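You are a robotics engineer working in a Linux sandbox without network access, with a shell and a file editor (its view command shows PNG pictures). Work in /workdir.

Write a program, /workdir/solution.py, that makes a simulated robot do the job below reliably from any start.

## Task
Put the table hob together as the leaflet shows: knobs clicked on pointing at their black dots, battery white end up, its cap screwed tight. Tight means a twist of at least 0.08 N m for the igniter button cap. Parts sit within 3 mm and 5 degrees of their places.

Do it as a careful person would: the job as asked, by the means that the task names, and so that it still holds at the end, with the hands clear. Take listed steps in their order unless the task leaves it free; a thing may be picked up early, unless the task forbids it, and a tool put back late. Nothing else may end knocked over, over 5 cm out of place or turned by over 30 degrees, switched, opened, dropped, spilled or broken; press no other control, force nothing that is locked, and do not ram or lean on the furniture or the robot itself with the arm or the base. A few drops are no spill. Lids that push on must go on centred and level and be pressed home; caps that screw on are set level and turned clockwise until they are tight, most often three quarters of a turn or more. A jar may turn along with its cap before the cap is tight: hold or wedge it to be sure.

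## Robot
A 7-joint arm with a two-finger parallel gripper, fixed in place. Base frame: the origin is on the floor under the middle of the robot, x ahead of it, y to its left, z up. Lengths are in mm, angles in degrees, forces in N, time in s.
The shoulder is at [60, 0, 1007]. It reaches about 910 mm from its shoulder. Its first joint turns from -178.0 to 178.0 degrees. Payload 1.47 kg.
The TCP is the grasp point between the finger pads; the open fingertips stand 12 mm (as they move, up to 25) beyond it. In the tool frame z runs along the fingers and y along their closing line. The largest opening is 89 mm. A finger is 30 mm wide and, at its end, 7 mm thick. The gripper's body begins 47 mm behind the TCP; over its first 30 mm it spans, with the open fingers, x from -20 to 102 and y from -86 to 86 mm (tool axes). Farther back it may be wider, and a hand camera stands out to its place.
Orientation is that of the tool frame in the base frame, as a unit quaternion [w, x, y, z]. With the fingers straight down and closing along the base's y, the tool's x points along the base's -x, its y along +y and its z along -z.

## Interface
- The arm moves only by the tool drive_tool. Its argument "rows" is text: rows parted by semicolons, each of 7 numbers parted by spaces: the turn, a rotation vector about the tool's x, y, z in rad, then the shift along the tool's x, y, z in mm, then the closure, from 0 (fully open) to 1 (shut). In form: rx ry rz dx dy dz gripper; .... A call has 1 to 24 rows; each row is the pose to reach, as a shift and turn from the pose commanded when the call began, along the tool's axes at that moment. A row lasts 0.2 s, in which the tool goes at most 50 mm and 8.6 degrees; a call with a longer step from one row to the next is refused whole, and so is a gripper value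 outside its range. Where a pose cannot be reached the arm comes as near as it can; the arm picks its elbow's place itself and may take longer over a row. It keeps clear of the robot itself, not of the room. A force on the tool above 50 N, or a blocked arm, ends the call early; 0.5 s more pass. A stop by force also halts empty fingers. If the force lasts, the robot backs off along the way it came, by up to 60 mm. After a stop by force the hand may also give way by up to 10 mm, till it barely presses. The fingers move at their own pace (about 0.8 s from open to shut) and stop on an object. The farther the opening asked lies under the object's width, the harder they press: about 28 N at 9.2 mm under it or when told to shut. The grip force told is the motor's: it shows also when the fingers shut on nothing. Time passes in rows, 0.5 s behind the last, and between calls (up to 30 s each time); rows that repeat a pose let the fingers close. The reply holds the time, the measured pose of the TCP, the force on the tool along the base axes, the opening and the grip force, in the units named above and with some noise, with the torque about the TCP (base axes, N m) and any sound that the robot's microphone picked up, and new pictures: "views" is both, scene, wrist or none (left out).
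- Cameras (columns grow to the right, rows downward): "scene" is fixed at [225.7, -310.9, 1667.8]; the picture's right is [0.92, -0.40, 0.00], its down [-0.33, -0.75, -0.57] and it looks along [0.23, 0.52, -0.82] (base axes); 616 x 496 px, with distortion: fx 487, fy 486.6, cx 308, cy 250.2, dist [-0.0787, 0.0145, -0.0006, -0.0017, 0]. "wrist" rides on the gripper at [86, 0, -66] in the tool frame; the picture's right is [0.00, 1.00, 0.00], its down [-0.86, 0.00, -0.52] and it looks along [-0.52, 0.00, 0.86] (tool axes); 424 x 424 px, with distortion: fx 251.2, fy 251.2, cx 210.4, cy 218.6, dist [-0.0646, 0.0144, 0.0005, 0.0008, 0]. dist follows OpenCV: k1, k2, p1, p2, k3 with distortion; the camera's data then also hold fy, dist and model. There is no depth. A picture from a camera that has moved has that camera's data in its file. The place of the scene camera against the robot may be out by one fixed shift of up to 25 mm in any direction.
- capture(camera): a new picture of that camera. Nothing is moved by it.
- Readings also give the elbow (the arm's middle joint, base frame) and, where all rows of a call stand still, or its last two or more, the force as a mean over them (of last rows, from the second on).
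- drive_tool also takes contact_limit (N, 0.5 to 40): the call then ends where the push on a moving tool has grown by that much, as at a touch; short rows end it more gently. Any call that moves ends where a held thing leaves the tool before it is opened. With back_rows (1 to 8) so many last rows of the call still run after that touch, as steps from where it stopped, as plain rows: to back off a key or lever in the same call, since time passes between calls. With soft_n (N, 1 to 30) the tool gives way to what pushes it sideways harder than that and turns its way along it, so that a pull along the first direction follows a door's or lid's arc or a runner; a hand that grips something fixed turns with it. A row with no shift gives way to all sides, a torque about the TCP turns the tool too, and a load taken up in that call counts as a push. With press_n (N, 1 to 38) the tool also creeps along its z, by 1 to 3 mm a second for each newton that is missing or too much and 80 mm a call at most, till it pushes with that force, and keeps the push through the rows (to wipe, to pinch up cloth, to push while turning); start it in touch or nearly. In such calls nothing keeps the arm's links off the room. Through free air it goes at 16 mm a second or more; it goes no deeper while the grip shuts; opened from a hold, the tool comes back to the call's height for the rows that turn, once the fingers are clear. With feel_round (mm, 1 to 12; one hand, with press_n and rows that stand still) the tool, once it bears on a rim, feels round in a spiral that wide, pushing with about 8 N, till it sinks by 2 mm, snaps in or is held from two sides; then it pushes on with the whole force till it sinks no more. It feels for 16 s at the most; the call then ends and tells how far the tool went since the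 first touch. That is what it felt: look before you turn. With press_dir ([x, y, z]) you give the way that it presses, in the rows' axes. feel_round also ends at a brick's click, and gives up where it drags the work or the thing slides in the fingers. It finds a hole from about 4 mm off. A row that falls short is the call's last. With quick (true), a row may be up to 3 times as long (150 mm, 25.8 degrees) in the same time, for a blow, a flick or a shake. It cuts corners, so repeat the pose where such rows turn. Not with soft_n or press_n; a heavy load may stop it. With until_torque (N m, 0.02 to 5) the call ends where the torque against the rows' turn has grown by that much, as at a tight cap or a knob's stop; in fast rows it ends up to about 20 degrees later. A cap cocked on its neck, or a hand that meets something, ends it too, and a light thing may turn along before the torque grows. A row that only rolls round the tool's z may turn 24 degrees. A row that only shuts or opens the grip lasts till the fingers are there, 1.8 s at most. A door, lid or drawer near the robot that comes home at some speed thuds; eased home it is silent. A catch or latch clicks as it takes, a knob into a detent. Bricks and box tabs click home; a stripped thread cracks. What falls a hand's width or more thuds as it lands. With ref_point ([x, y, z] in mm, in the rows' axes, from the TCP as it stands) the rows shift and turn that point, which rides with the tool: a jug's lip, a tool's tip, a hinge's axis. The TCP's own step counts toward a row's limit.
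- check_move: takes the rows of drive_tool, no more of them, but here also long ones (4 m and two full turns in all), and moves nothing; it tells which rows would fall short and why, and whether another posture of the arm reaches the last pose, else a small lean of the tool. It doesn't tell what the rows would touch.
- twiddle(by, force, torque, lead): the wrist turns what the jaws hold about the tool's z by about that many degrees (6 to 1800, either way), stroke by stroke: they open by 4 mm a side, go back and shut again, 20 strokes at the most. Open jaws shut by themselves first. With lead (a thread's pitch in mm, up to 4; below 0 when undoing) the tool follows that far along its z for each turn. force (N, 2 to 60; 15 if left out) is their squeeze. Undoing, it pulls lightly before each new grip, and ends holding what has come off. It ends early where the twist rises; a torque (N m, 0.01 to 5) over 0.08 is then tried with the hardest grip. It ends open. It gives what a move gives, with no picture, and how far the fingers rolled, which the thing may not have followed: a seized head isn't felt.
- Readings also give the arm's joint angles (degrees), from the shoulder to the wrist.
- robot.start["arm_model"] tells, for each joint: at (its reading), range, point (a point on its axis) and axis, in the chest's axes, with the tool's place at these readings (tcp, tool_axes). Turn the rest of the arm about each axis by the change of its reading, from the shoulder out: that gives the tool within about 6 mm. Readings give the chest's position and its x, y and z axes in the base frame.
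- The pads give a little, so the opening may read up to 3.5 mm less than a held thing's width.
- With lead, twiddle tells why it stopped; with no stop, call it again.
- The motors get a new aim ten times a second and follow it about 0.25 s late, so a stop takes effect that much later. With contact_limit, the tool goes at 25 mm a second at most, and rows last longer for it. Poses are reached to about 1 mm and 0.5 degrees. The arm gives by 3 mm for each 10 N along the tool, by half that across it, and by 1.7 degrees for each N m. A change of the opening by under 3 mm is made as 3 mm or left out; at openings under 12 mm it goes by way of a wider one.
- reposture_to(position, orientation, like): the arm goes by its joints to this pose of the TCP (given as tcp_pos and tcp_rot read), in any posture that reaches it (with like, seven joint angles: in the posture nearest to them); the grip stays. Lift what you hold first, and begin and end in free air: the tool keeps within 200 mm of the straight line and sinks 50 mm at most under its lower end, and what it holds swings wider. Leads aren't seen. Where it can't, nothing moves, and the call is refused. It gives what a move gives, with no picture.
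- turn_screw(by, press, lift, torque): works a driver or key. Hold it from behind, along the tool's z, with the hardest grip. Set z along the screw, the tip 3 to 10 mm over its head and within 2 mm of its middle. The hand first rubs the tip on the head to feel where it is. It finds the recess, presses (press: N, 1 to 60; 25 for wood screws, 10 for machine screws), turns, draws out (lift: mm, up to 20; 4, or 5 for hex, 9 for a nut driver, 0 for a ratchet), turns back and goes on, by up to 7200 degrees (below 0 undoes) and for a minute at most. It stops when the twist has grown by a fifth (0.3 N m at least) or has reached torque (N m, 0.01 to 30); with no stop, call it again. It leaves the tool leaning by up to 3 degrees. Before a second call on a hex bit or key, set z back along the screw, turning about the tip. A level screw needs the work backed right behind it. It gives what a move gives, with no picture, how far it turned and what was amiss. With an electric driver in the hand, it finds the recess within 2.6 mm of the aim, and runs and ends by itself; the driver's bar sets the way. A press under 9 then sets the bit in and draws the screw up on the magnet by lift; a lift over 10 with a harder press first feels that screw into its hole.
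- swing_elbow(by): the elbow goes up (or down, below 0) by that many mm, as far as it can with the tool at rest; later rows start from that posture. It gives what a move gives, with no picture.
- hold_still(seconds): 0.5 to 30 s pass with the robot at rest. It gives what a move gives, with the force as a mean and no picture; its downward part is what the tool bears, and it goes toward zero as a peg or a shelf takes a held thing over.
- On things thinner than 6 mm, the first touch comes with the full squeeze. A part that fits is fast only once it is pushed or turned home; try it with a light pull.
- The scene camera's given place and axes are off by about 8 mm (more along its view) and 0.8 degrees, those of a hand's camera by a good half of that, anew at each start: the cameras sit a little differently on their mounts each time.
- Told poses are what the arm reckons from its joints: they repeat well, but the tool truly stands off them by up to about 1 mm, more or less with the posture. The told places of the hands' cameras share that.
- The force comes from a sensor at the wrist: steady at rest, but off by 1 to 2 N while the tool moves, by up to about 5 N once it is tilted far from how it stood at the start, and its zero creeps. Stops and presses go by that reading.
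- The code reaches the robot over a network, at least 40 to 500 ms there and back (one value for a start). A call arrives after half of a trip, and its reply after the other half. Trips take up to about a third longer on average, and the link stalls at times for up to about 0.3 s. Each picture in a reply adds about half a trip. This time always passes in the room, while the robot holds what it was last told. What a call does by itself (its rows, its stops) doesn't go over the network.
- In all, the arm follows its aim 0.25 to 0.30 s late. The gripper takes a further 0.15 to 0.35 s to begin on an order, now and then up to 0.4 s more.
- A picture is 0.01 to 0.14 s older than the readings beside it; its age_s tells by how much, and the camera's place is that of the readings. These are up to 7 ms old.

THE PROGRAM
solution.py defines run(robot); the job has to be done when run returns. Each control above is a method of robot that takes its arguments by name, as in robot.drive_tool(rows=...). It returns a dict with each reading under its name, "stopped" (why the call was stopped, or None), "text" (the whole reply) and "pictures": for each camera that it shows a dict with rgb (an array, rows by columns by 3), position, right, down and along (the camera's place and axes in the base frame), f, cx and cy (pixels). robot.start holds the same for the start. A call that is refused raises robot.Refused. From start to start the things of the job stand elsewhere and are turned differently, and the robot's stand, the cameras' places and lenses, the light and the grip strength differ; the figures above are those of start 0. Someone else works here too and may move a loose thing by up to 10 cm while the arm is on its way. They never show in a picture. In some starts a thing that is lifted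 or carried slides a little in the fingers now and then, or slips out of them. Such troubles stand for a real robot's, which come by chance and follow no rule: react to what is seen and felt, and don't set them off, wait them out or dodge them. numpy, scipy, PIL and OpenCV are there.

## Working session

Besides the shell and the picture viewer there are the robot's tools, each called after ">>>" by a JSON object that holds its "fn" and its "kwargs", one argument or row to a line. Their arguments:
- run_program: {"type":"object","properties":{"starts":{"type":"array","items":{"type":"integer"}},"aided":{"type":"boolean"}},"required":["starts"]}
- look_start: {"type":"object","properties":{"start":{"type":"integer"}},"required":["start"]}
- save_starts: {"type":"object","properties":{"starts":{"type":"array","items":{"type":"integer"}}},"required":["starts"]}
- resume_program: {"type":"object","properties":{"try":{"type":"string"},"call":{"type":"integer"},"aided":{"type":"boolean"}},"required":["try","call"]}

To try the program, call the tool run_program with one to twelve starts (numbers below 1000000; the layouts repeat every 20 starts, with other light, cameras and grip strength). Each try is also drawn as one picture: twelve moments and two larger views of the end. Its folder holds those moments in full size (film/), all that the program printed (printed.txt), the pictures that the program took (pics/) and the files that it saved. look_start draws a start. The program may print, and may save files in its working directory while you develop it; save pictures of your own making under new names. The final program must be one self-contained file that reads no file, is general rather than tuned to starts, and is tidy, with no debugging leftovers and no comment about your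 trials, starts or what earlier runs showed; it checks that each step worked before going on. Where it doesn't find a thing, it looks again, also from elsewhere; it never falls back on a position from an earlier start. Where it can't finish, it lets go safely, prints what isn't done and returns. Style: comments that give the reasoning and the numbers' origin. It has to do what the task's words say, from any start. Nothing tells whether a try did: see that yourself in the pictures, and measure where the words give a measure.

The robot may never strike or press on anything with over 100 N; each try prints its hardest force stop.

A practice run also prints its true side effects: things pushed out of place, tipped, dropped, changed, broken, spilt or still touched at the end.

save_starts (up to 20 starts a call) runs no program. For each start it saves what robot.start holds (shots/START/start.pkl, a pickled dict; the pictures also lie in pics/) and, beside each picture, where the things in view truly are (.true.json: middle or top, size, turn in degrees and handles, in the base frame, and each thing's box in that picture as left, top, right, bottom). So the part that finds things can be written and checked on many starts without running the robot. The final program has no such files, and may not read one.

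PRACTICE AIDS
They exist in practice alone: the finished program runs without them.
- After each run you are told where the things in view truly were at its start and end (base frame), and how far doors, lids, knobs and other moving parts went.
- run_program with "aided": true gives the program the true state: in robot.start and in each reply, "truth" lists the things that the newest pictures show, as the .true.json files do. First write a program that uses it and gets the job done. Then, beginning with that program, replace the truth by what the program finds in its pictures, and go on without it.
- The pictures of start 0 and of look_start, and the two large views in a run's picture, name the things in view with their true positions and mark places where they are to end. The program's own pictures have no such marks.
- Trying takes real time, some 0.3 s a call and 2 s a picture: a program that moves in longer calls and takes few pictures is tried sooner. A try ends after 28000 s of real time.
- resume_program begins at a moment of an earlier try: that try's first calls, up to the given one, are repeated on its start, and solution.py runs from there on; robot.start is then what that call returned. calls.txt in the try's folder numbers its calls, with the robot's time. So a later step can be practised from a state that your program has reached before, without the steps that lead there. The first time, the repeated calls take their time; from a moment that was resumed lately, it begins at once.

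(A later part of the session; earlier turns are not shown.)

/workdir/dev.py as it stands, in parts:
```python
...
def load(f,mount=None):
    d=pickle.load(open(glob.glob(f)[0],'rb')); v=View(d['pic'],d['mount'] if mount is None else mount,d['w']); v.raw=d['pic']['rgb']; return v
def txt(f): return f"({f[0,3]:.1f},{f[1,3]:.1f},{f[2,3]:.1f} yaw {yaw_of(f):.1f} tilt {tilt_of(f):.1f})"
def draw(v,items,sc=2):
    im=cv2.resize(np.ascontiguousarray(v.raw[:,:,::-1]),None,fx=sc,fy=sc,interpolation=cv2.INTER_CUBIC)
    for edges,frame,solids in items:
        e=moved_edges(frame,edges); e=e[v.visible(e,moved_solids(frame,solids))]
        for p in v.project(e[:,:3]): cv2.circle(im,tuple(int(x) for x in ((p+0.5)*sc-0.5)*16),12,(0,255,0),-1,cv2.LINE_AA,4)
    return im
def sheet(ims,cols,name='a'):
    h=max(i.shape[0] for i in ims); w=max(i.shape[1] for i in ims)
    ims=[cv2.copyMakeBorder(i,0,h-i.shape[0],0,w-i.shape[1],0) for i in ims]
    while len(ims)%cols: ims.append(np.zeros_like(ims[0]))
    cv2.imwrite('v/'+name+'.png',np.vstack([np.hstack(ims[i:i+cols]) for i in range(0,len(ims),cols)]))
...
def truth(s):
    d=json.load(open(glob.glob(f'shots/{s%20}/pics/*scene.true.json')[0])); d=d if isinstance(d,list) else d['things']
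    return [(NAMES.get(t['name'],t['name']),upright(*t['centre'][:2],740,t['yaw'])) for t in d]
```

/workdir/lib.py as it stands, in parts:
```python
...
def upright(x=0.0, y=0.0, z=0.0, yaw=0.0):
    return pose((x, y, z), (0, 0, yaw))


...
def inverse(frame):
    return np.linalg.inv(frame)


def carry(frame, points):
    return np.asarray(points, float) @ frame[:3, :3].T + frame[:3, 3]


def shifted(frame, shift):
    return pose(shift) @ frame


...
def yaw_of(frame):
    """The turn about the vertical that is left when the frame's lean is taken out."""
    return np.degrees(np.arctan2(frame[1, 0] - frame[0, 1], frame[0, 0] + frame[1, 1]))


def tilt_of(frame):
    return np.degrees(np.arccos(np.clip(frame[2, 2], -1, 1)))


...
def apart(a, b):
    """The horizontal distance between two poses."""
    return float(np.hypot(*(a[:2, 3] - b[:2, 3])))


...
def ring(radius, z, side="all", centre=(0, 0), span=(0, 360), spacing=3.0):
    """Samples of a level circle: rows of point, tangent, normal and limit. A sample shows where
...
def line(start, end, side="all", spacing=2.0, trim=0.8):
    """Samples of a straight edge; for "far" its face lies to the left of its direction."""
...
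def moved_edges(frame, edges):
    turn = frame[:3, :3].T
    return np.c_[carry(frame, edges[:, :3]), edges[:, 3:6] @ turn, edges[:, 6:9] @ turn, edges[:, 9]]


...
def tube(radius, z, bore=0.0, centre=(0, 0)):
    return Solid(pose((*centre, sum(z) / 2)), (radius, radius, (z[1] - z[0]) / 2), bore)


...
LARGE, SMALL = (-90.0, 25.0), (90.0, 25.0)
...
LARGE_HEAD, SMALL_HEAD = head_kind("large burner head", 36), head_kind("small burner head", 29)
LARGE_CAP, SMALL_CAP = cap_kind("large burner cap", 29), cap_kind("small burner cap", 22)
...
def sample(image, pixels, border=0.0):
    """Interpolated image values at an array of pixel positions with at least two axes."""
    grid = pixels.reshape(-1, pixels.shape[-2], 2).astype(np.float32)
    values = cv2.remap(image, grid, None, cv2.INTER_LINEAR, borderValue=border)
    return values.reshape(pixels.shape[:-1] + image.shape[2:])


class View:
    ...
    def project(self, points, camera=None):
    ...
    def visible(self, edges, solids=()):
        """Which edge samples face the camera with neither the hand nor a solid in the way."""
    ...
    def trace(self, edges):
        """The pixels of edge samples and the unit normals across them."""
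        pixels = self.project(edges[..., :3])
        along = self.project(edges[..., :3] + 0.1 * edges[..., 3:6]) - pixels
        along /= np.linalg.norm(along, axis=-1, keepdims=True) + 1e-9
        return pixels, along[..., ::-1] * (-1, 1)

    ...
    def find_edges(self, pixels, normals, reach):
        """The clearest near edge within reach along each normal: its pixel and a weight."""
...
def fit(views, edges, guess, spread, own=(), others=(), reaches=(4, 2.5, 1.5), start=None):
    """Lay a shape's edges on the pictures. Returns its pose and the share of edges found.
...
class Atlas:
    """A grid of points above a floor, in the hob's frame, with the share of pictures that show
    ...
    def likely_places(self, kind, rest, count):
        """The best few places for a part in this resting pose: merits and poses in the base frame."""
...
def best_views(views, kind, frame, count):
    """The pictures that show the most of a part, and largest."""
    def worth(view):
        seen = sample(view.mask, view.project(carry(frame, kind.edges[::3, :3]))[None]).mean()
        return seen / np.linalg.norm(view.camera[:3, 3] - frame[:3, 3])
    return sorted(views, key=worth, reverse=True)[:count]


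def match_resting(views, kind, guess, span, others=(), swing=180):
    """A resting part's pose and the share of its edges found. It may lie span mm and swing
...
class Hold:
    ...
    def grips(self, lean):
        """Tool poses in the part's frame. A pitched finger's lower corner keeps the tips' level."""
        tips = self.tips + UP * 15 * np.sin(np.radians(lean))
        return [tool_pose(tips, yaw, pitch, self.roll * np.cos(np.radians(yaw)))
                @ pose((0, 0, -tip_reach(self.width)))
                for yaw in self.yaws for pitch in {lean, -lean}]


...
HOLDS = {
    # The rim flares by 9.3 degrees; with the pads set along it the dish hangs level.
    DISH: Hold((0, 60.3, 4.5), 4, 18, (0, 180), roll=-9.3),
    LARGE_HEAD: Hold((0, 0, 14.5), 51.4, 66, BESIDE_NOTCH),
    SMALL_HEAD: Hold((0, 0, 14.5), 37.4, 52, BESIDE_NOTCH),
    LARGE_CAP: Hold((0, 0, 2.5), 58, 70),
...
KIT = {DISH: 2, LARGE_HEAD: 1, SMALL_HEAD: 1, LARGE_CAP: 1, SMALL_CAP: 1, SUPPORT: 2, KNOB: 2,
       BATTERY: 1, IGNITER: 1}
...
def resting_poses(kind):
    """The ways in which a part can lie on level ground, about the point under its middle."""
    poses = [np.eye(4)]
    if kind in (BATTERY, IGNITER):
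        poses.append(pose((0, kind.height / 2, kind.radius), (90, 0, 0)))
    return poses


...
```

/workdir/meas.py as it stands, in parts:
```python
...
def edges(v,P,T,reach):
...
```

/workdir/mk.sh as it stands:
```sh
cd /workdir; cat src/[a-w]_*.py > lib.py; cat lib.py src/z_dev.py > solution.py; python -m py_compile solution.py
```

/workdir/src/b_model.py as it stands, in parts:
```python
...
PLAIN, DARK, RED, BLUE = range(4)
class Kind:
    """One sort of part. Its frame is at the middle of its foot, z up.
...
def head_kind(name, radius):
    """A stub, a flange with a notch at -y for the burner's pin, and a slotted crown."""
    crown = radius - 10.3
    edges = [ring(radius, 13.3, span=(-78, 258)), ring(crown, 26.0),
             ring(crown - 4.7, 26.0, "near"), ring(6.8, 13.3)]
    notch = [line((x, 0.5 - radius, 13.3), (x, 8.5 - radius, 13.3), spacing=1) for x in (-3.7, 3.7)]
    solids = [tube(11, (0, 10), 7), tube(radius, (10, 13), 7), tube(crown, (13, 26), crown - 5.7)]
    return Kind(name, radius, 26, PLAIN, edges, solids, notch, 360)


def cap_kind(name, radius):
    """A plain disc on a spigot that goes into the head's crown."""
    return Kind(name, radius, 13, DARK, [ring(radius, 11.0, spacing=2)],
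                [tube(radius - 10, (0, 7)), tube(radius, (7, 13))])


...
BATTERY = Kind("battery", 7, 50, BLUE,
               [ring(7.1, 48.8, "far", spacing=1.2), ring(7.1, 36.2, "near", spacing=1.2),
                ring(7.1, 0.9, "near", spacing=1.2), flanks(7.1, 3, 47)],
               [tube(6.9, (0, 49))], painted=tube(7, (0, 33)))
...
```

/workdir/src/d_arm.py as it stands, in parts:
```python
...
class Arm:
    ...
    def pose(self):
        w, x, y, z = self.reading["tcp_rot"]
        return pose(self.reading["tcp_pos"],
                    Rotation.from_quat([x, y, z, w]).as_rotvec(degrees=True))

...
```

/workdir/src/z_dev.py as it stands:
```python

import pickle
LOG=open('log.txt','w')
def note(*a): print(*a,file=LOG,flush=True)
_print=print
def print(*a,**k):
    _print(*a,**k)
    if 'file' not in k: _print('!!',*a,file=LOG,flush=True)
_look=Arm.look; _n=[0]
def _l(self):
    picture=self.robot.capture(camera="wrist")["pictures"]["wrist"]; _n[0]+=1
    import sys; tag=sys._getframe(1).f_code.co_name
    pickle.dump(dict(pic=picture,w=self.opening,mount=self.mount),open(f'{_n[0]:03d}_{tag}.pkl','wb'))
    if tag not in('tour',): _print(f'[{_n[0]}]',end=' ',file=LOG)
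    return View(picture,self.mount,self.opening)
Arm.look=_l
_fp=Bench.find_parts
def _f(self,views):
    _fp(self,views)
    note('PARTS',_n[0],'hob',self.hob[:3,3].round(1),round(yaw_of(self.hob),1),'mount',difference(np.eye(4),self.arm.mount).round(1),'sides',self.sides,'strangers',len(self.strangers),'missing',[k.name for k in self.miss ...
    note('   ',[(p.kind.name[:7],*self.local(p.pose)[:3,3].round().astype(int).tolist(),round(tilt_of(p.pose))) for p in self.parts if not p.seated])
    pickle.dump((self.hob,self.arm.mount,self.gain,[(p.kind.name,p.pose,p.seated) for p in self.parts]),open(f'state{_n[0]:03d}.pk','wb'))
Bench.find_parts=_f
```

View /workdir/runs/015_start1/film.png

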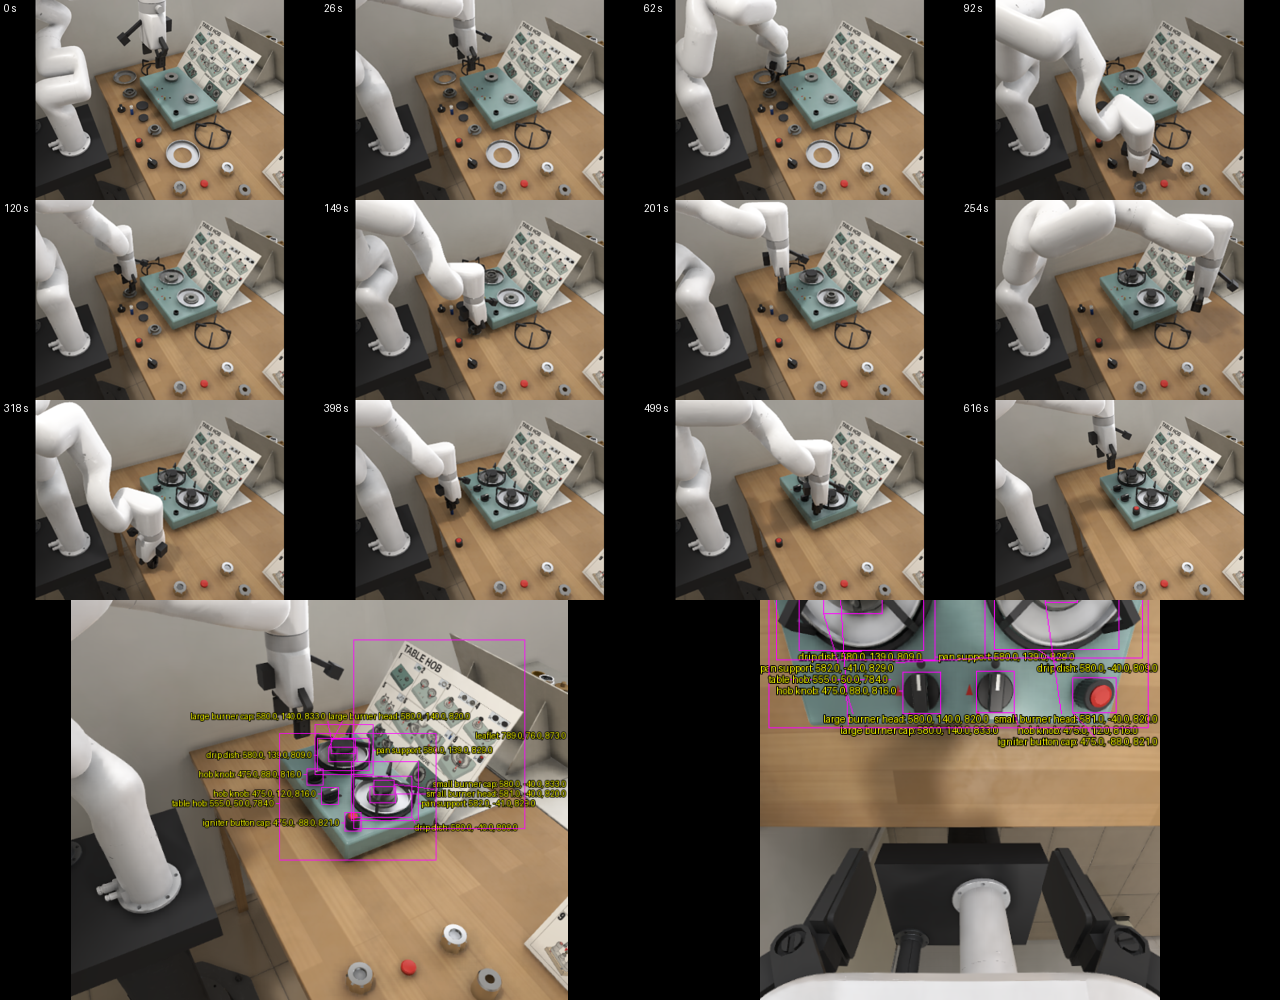

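```bash
cd /workdir; cat >> dev.py <<'EOF'
KN={k.name:k for k in KIT}
def state(run,n=None):
    f=sorted(glob.glob(run+'/state*.pk'))[0] if n is None else f'{run}/state{n:03d}.pk'
    hob,mount,gain,parts=pickle.load(open(f,'rb')); return hob,mount,gain,[(KN[a],b,c) for a,b,c in parts]
def pic(run,n): return load(f'{run}/{n:03d}_*.pkl')
def crop(im,v,frame,r=110,sc=2):
    c=((v.project(carry(frame,[(0,0,10)]))[0]+0.5)*sc).astype(int); im=cv2.copyMakeBorder(im,2*r,2*r,2*r,2*r,0)
    return im[c[1]+r:c[1]+3*r,c[0]+r:c[0]+3*r]
EOF
cat > t15.py <<'EOF'
exec(open('dev.py').read())
run='runs/015_start1'; hob,mount,gain,parts=state(run); P={k:f for k,f,_ in parts}
ims=[]
for n,k in ((26,LARGE_HEAD),(32,SMALL_HEAD),(41,LARGE_CAP),(47,SMALL_CAP)):
    v=pic(run,n); ims.append(crop(draw(v,[(k.edges,P[k],k.solids)],3),v,P[k],210,3))
for n,k in ((27,LARGE_HEAD),(35,SMALL_HEAD),(44,LARGE_CAP),(49,SMALL_CAP)):
    v=pic(run,n); ims.append(crop(draw(v,[],2),v,v.tool@pose((0,0,5)),210,2))
sheet(ims,4)
EOF
python t15.py
```

```text
(no output)
```

View /workdir/v/a.png

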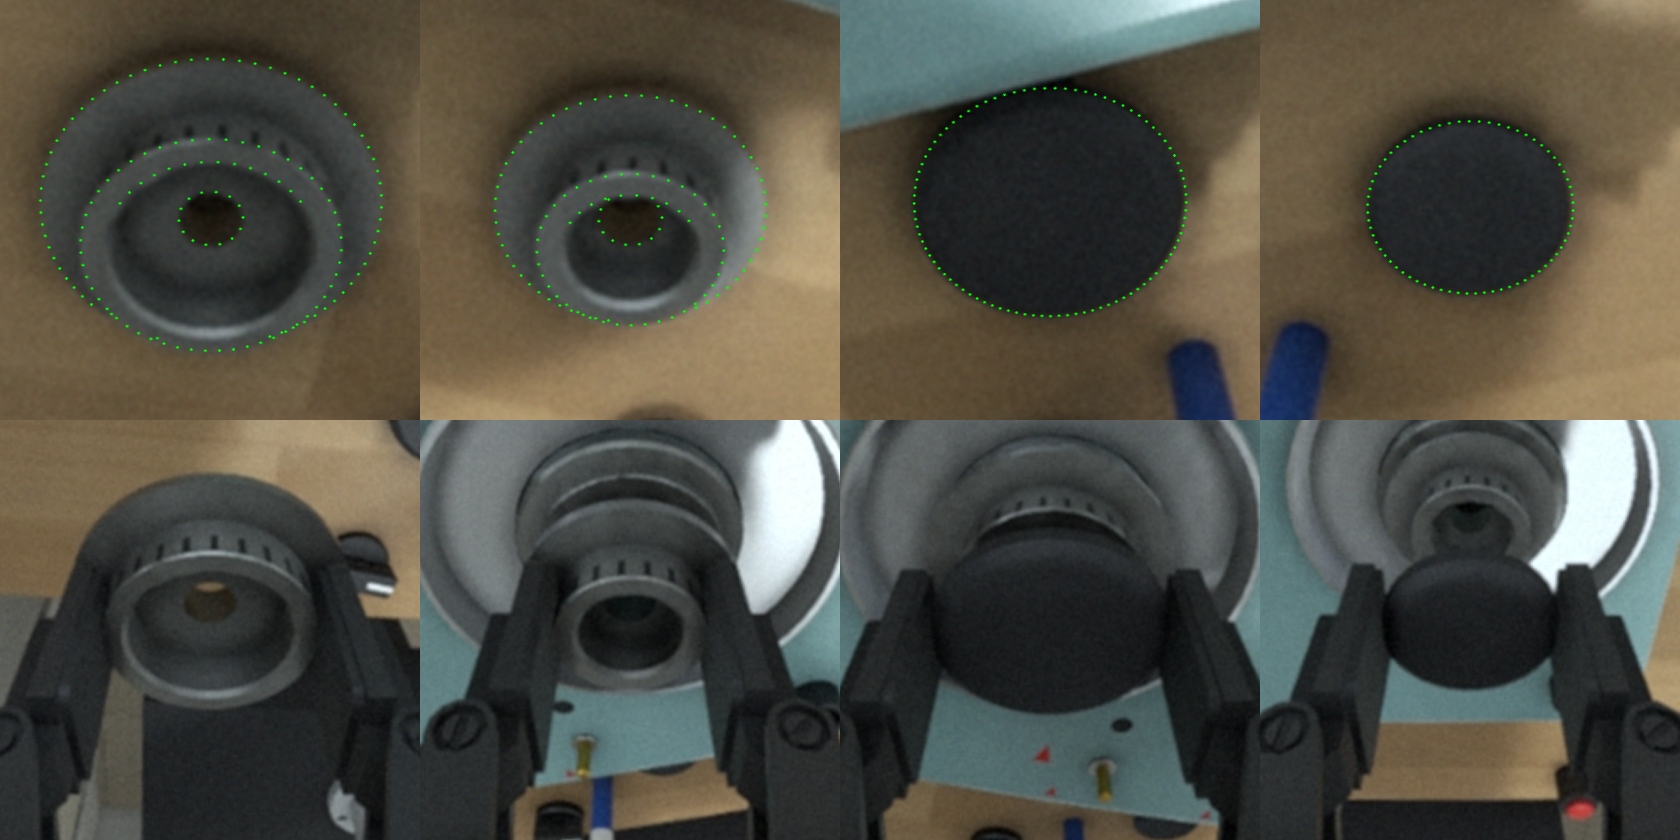

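```bash
cd /workdir; cat > t16.py <<'EOF'
exec(open('dev.py').read())
run='runs/015_start1'; hob,mount,gain,parts=state(run); P={k:f for k,f,_ in parts}
T={k:f for k,f in truth(1)}
ims=[]
cases=[(pic(run,26),LARGE_HEAD,P[LARGE_HEAD],yaw_of(T[LARGE_HEAD])),(pic(run,32),SMALL_HEAD,P[SMALL_HEAD],yaw_of(T[SMALL_HEAD]))]
T4={k:f for k,f in truth(4)}
cases+=[(pic('runs/010_start4',24),LARGE_HEAD,T4[LARGE_HEAD],yaw_of(T4[LARGE_HEAD])),(pic('runs/010_start4',30),SMALL_HEAD,T4[SMALL_HEAD],yaw_of(T4[SMALL_HEAD]))]
for v,k,f,yaw in cases:
    print(round(yaw_of(f),1),yaw,end=' ')
    f=upright(*f[:2,3],739.5,yaw); f,_=fit([v],k.edges[~k.is_mark],f,(2,2,0,0,0,0),k.solids)
    a=np.radians(np.arange(-90,270,0.25)); z=np.arange(28,11,-0.125); r=k.radius-10.3
    pts=np.stack([r*np.cos(a)[None]+0*z[:,None],r*np.sin(a)[None]+0*z[:,None],z[:,None]+0*a[None]],-1)
    im=sample(v.rgb,v.project(carry(f,pts))); ims.append(np.clip(im[:,:,::-1]*2,0,255).astype(np.uint8))
    row=im[(z>18)&(z<21)].mean((0,2)); d=ndimage.gaussian_filter1d(row,24)-ndimage.gaussian_filter1d(row,3)
    print([float(np.degrees(a[i]).round(1)) for i in range(1,len(a)-1) if d[i]>7 and d[i]>d[i-1] and d[i]>=d[i+1]])
sheet(ims,1)
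# caps
from scipy.optimize import least_squares
for k,ns in ((LARGE_CAP,(41,)),(SMALL_CAP,(47,))):
    views=best_views([pic(run,n) for n in range(1,11)],k,P[k],5)+[pic(run,n) for n in ns]
    def res(p,ret=False):
        f=shifted(P[k],(p[4],p[5],0)); out=[]
        for (v,side,a,px,n,w) in data:
            r,z=(p[0],p[1]) if side=='near' else (p[2],p[3])
            out.append(w*((v.project(carry(f,np.c_[a*r,np.full(len(a),z)]))-px)*n).sum(1))
        return np.concatenate(out)
    p=np.array([k.radius,9,k.radius,11,0,0.])
    for it in range(3):
        data=[]; f=shifted(P[k],(p[4],p[5],0))
        for v in views:
            for side,(r,z) in (('near',p[:2]),('far',p[2:4])):
                e=ring(r,z,side,spacing=1.5); e=e[v.visible(moved_edges(f,e))]
                if len(e)<3: continue
                px,n=v.trace(moved_edges(f,e)); at,w=v.find_edges(px,n,3); data.append((v,side,e[:,:2]/r,at,n,w))
        p=least_squares(res,p,loss='cauchy',f_scale=0.4).x
    print(k.name,p.round(2),np.std(res(p)).round(2))
EOF
python t16.py
```

```text
-117.5 -117.0 [91.5, 119.3]
-57.2 -58.00000000000001 [53.5]
-124.0 -124.0 [78.8, 93.0, 106.8, 120.8]
-72.0 -72.0 [33.0, 52.2, 71.2]
large burner cap [28.75  2.54 27.93 12.08 -0.22 -0.53] 1.2
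small burner cap [23.42  6.92 21.09 11.87  0.15  1.26] 1.29
```

View /workdir/v/a.png

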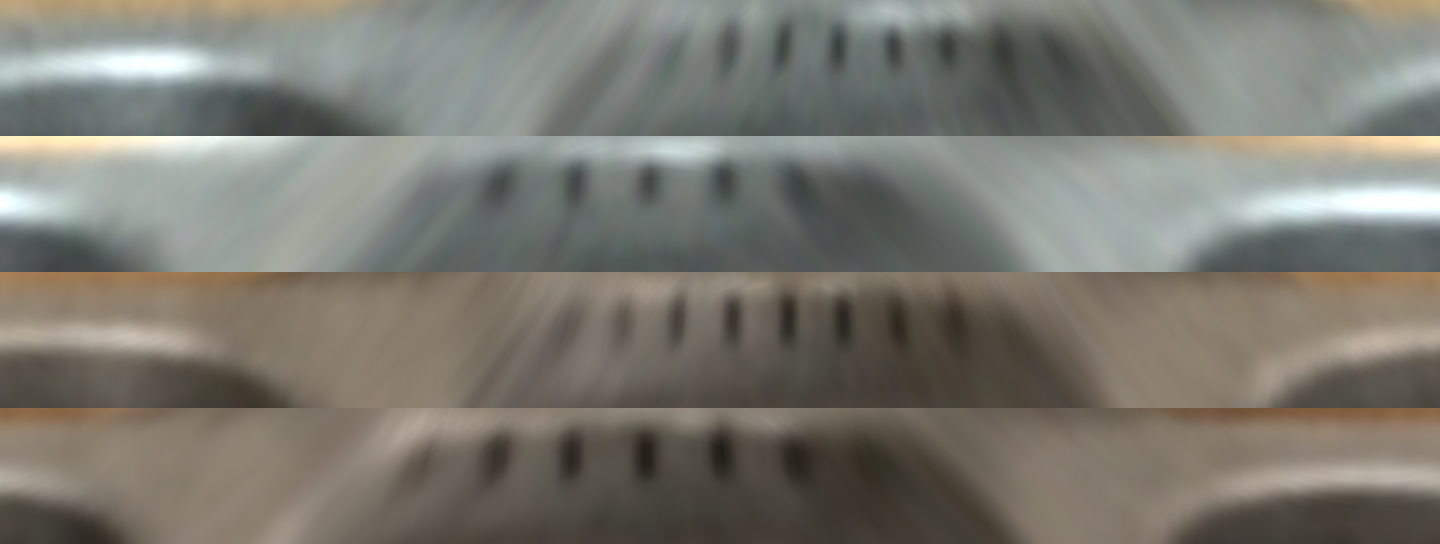

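```bash
cd /workdir; cat > t17.py <<'EOF'
exec(open('dev.py').read())
run='runs/015_start1'; hob,mount,gain,parts=state(run); P={k:f for k,f,_ in parts}
ims=[]
for k,ns in ((LARGE_CAP,(42,43,46)),(SMALL_CAP,(48,49,52))):
    for n in ns:
        v=pic(run,n); f=v.tool@inverse(HOLDS[k].grips(0)[0])
        if n in (46,52): f=hob@upright(*(LARGE if k is LARGE_CAP else SMALL),86.5)
        r=k.radius
        e=np.vstack([ring(r,7,'near'),ring(r-0.7,12.3,'far'),ring(r-8.5,0,'near',spacing=4)])
        v.raw=np.clip(v.raw.astype(float)**0.6*11,0,255).astype(np.uint8)
        ims.append(crop(draw(v,[(e,f,[])],3),v,f,250,3))
sheet(ims,3)
EOF
python t17.py
```

```text
(no output)
```

View /workdir/v/a.png

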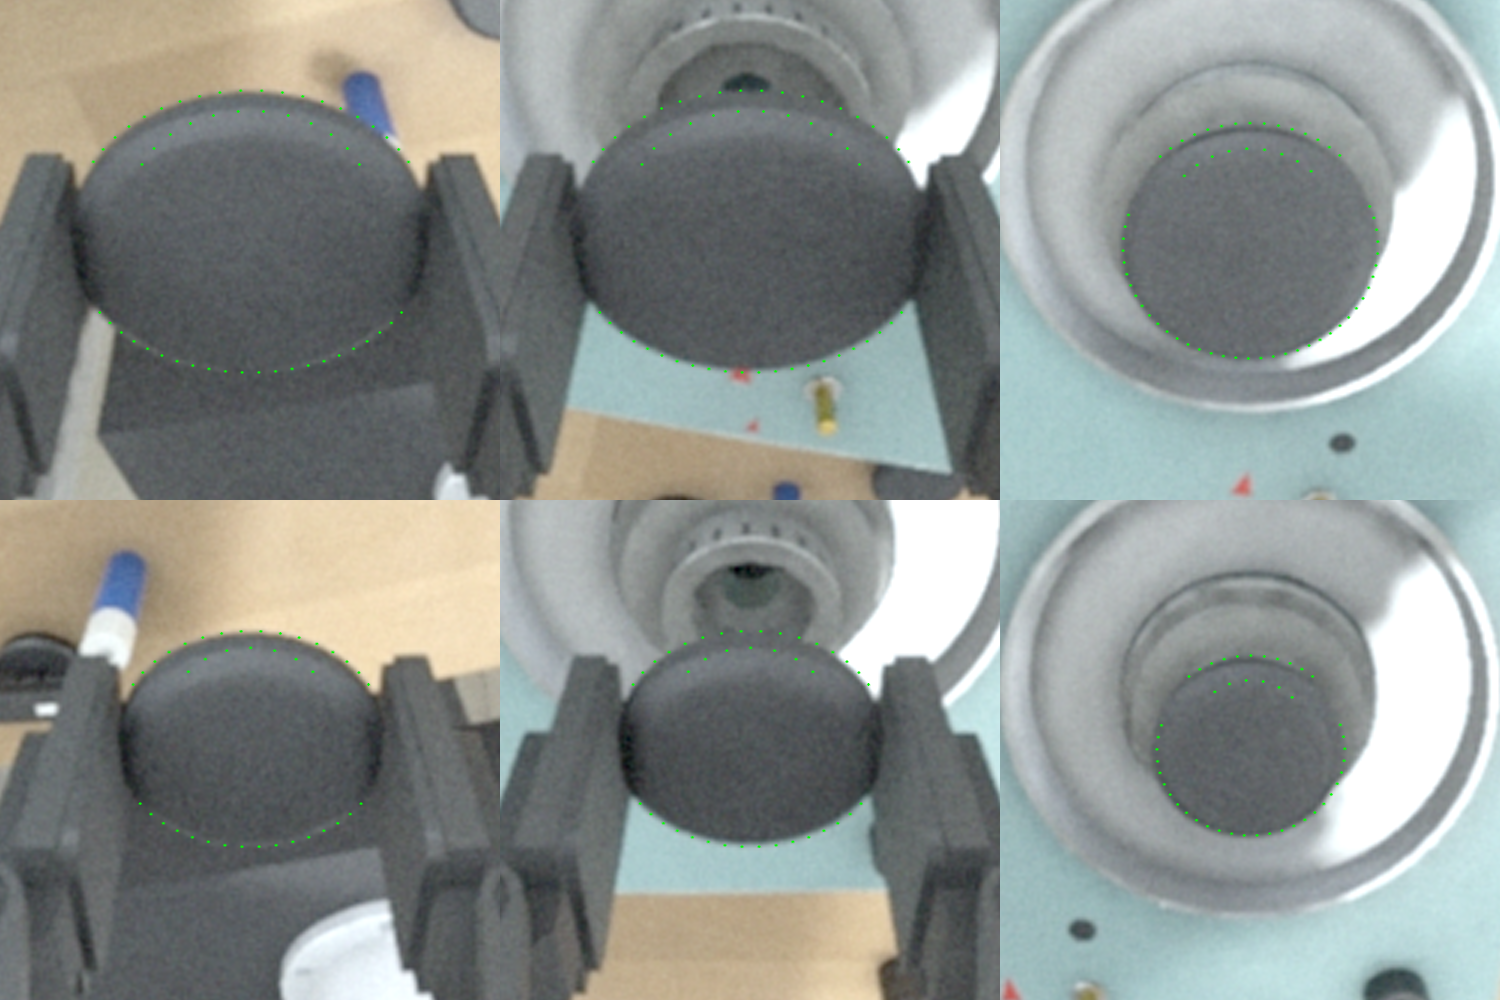

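```bash
cd /workdir; python - <<'EOF'
s=open('src/b_model.py').read()
s=s.replace("""    notch = [line((x, 0.5 - radius, 13.3), (x, 8.5 - radius, 13.3), spacing=1) for x in (-3.7, 3.7)]
""","""    # Through the notch one sees its near wall's top edge and its far wall's bottom edge.
    notch = []
    for side in (-1, 1):
        ends = [(3.7 * side, 8.5 - radius), (3.7 * side, 0.5 - radius)][::side]
        notch += [line((*ends[0], 13.3), (*ends[1], 13.3), "far", spacing=1),
                  line((*ends[1], 10.3), (*ends[0], 10.3), "far", spacing=1)]
""")
s=s.replace("""    solids = [tube(11, (0, 10), 7), tube(radius, (10, 13), 7), tube(crown, (13, 26), crown - 5.7)]
""","""    solids = [tube(11, (0, 10), 7), tube(radius - 9, (10, 13), 7),
              tube(crown, (13, 26), crown - 5.7)]
""")
s=s.replace("""    return Kind(name, radius, 13, DARK, [ring(radius, 11.0, spacing=2)],
                [tube(radius - 10, (0, 7)), tube(radius, (7, 13))])""","""    edges = [ring(radius - 0.1, 7.4, "near", spacing=2), ring(radius - 0.9, 12.2, "far", spacing=2)]
    return Kind(name, radius, 13, DARK, edges,
                [tube(radius - 10, (0, 7)), tube(radius - 0.5, (7.5, 12.2))])""")
open('src/b_model.py','w').write(s)
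EOF
sh mk.sh; cat > t18.py <<'EOF'
exec(open('dev.py').read())
run='runs/015_start1'; hob,mount,gain,parts=state(run); P={k:f for k,f,_ in parts}
ims=[]
for ns in (range(1,11),range(90,99)):
    views=[]
    for n in ns:
        try: views.append(load(f'{run}/{n:03d}_*.pkl',mount))
        except IndexError: pass
    at=Atlas(views,gain,hob,0,(-480,540),(-380,210))
    for m,f in at.likely_places(BATTERY,np.eye(4),2)+at.likely_places(BATTERY,resting_poses(BATTERY)[1],3):
        ch=best_views(views,BATTERY,f,3); g,s=match_resting(ch,BATTERY,f,4); print(round(m,2),round(s,2),txt(inverse(hob)@f),txt(inverse(hob)@g))
        if len(ims)%3==0 and apart(f,P[BATTERY])<8 and tilt_of(f)<5:
            ims+=[crop(draw(v,[(BATTERY.edges,g,BATTERY.solids)],5),v,g,150,5) for v in ch]
sheet(ims,6)
EOF
python t18.py
```

```text
0.39 0.6 (-3.0,-224.0,0.0 yaw 0.0 tilt 0.0) (-4.2,-225.5,0.0 yaw 0.0 tilt 0.0)
0.33 0.34 (168.0,72.0,7.0 yaw 180.0 tilt 90.0) (167.0,66.9,7.0 yaw -180.0 tilt 90.0)
0.33 0.44 (-3.0,-211.0,7.0 yaw -0.0 tilt 90.0) (-3.5,-216.7,7.0 yaw -2.5 tilt 90.0)
0.3 0.26 (168.0,-9.0,7.0 yaw 180.0 tilt 90.0) (166.3,-3.7,7.0 yaw 179.9 tilt 90.0)
0.4 0.62 (-3.0,-224.0,0.0 yaw 0.0 tilt 0.0) (-4.3,-225.2,0.0 yaw 0.0 tilt 0.0)
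0.36 0.66 (492.0,125.0,7.0 yaw -0.0 tilt 90.0) (495.0,126.5,7.0 yaw 6.4 tilt 90.0)
0.33 0.32 (-3.0,-211.0,7.0 yaw -0.0 tilt 90.0) (-3.3,-216.0,7.0 yaw -3.8 tilt 90.0)
0.31 0.46 (168.0,69.0,7.0 yaw 180.0 tilt 90.0) (171.9,63.0,7.0 yaw 178.8 tilt 90.0)
```

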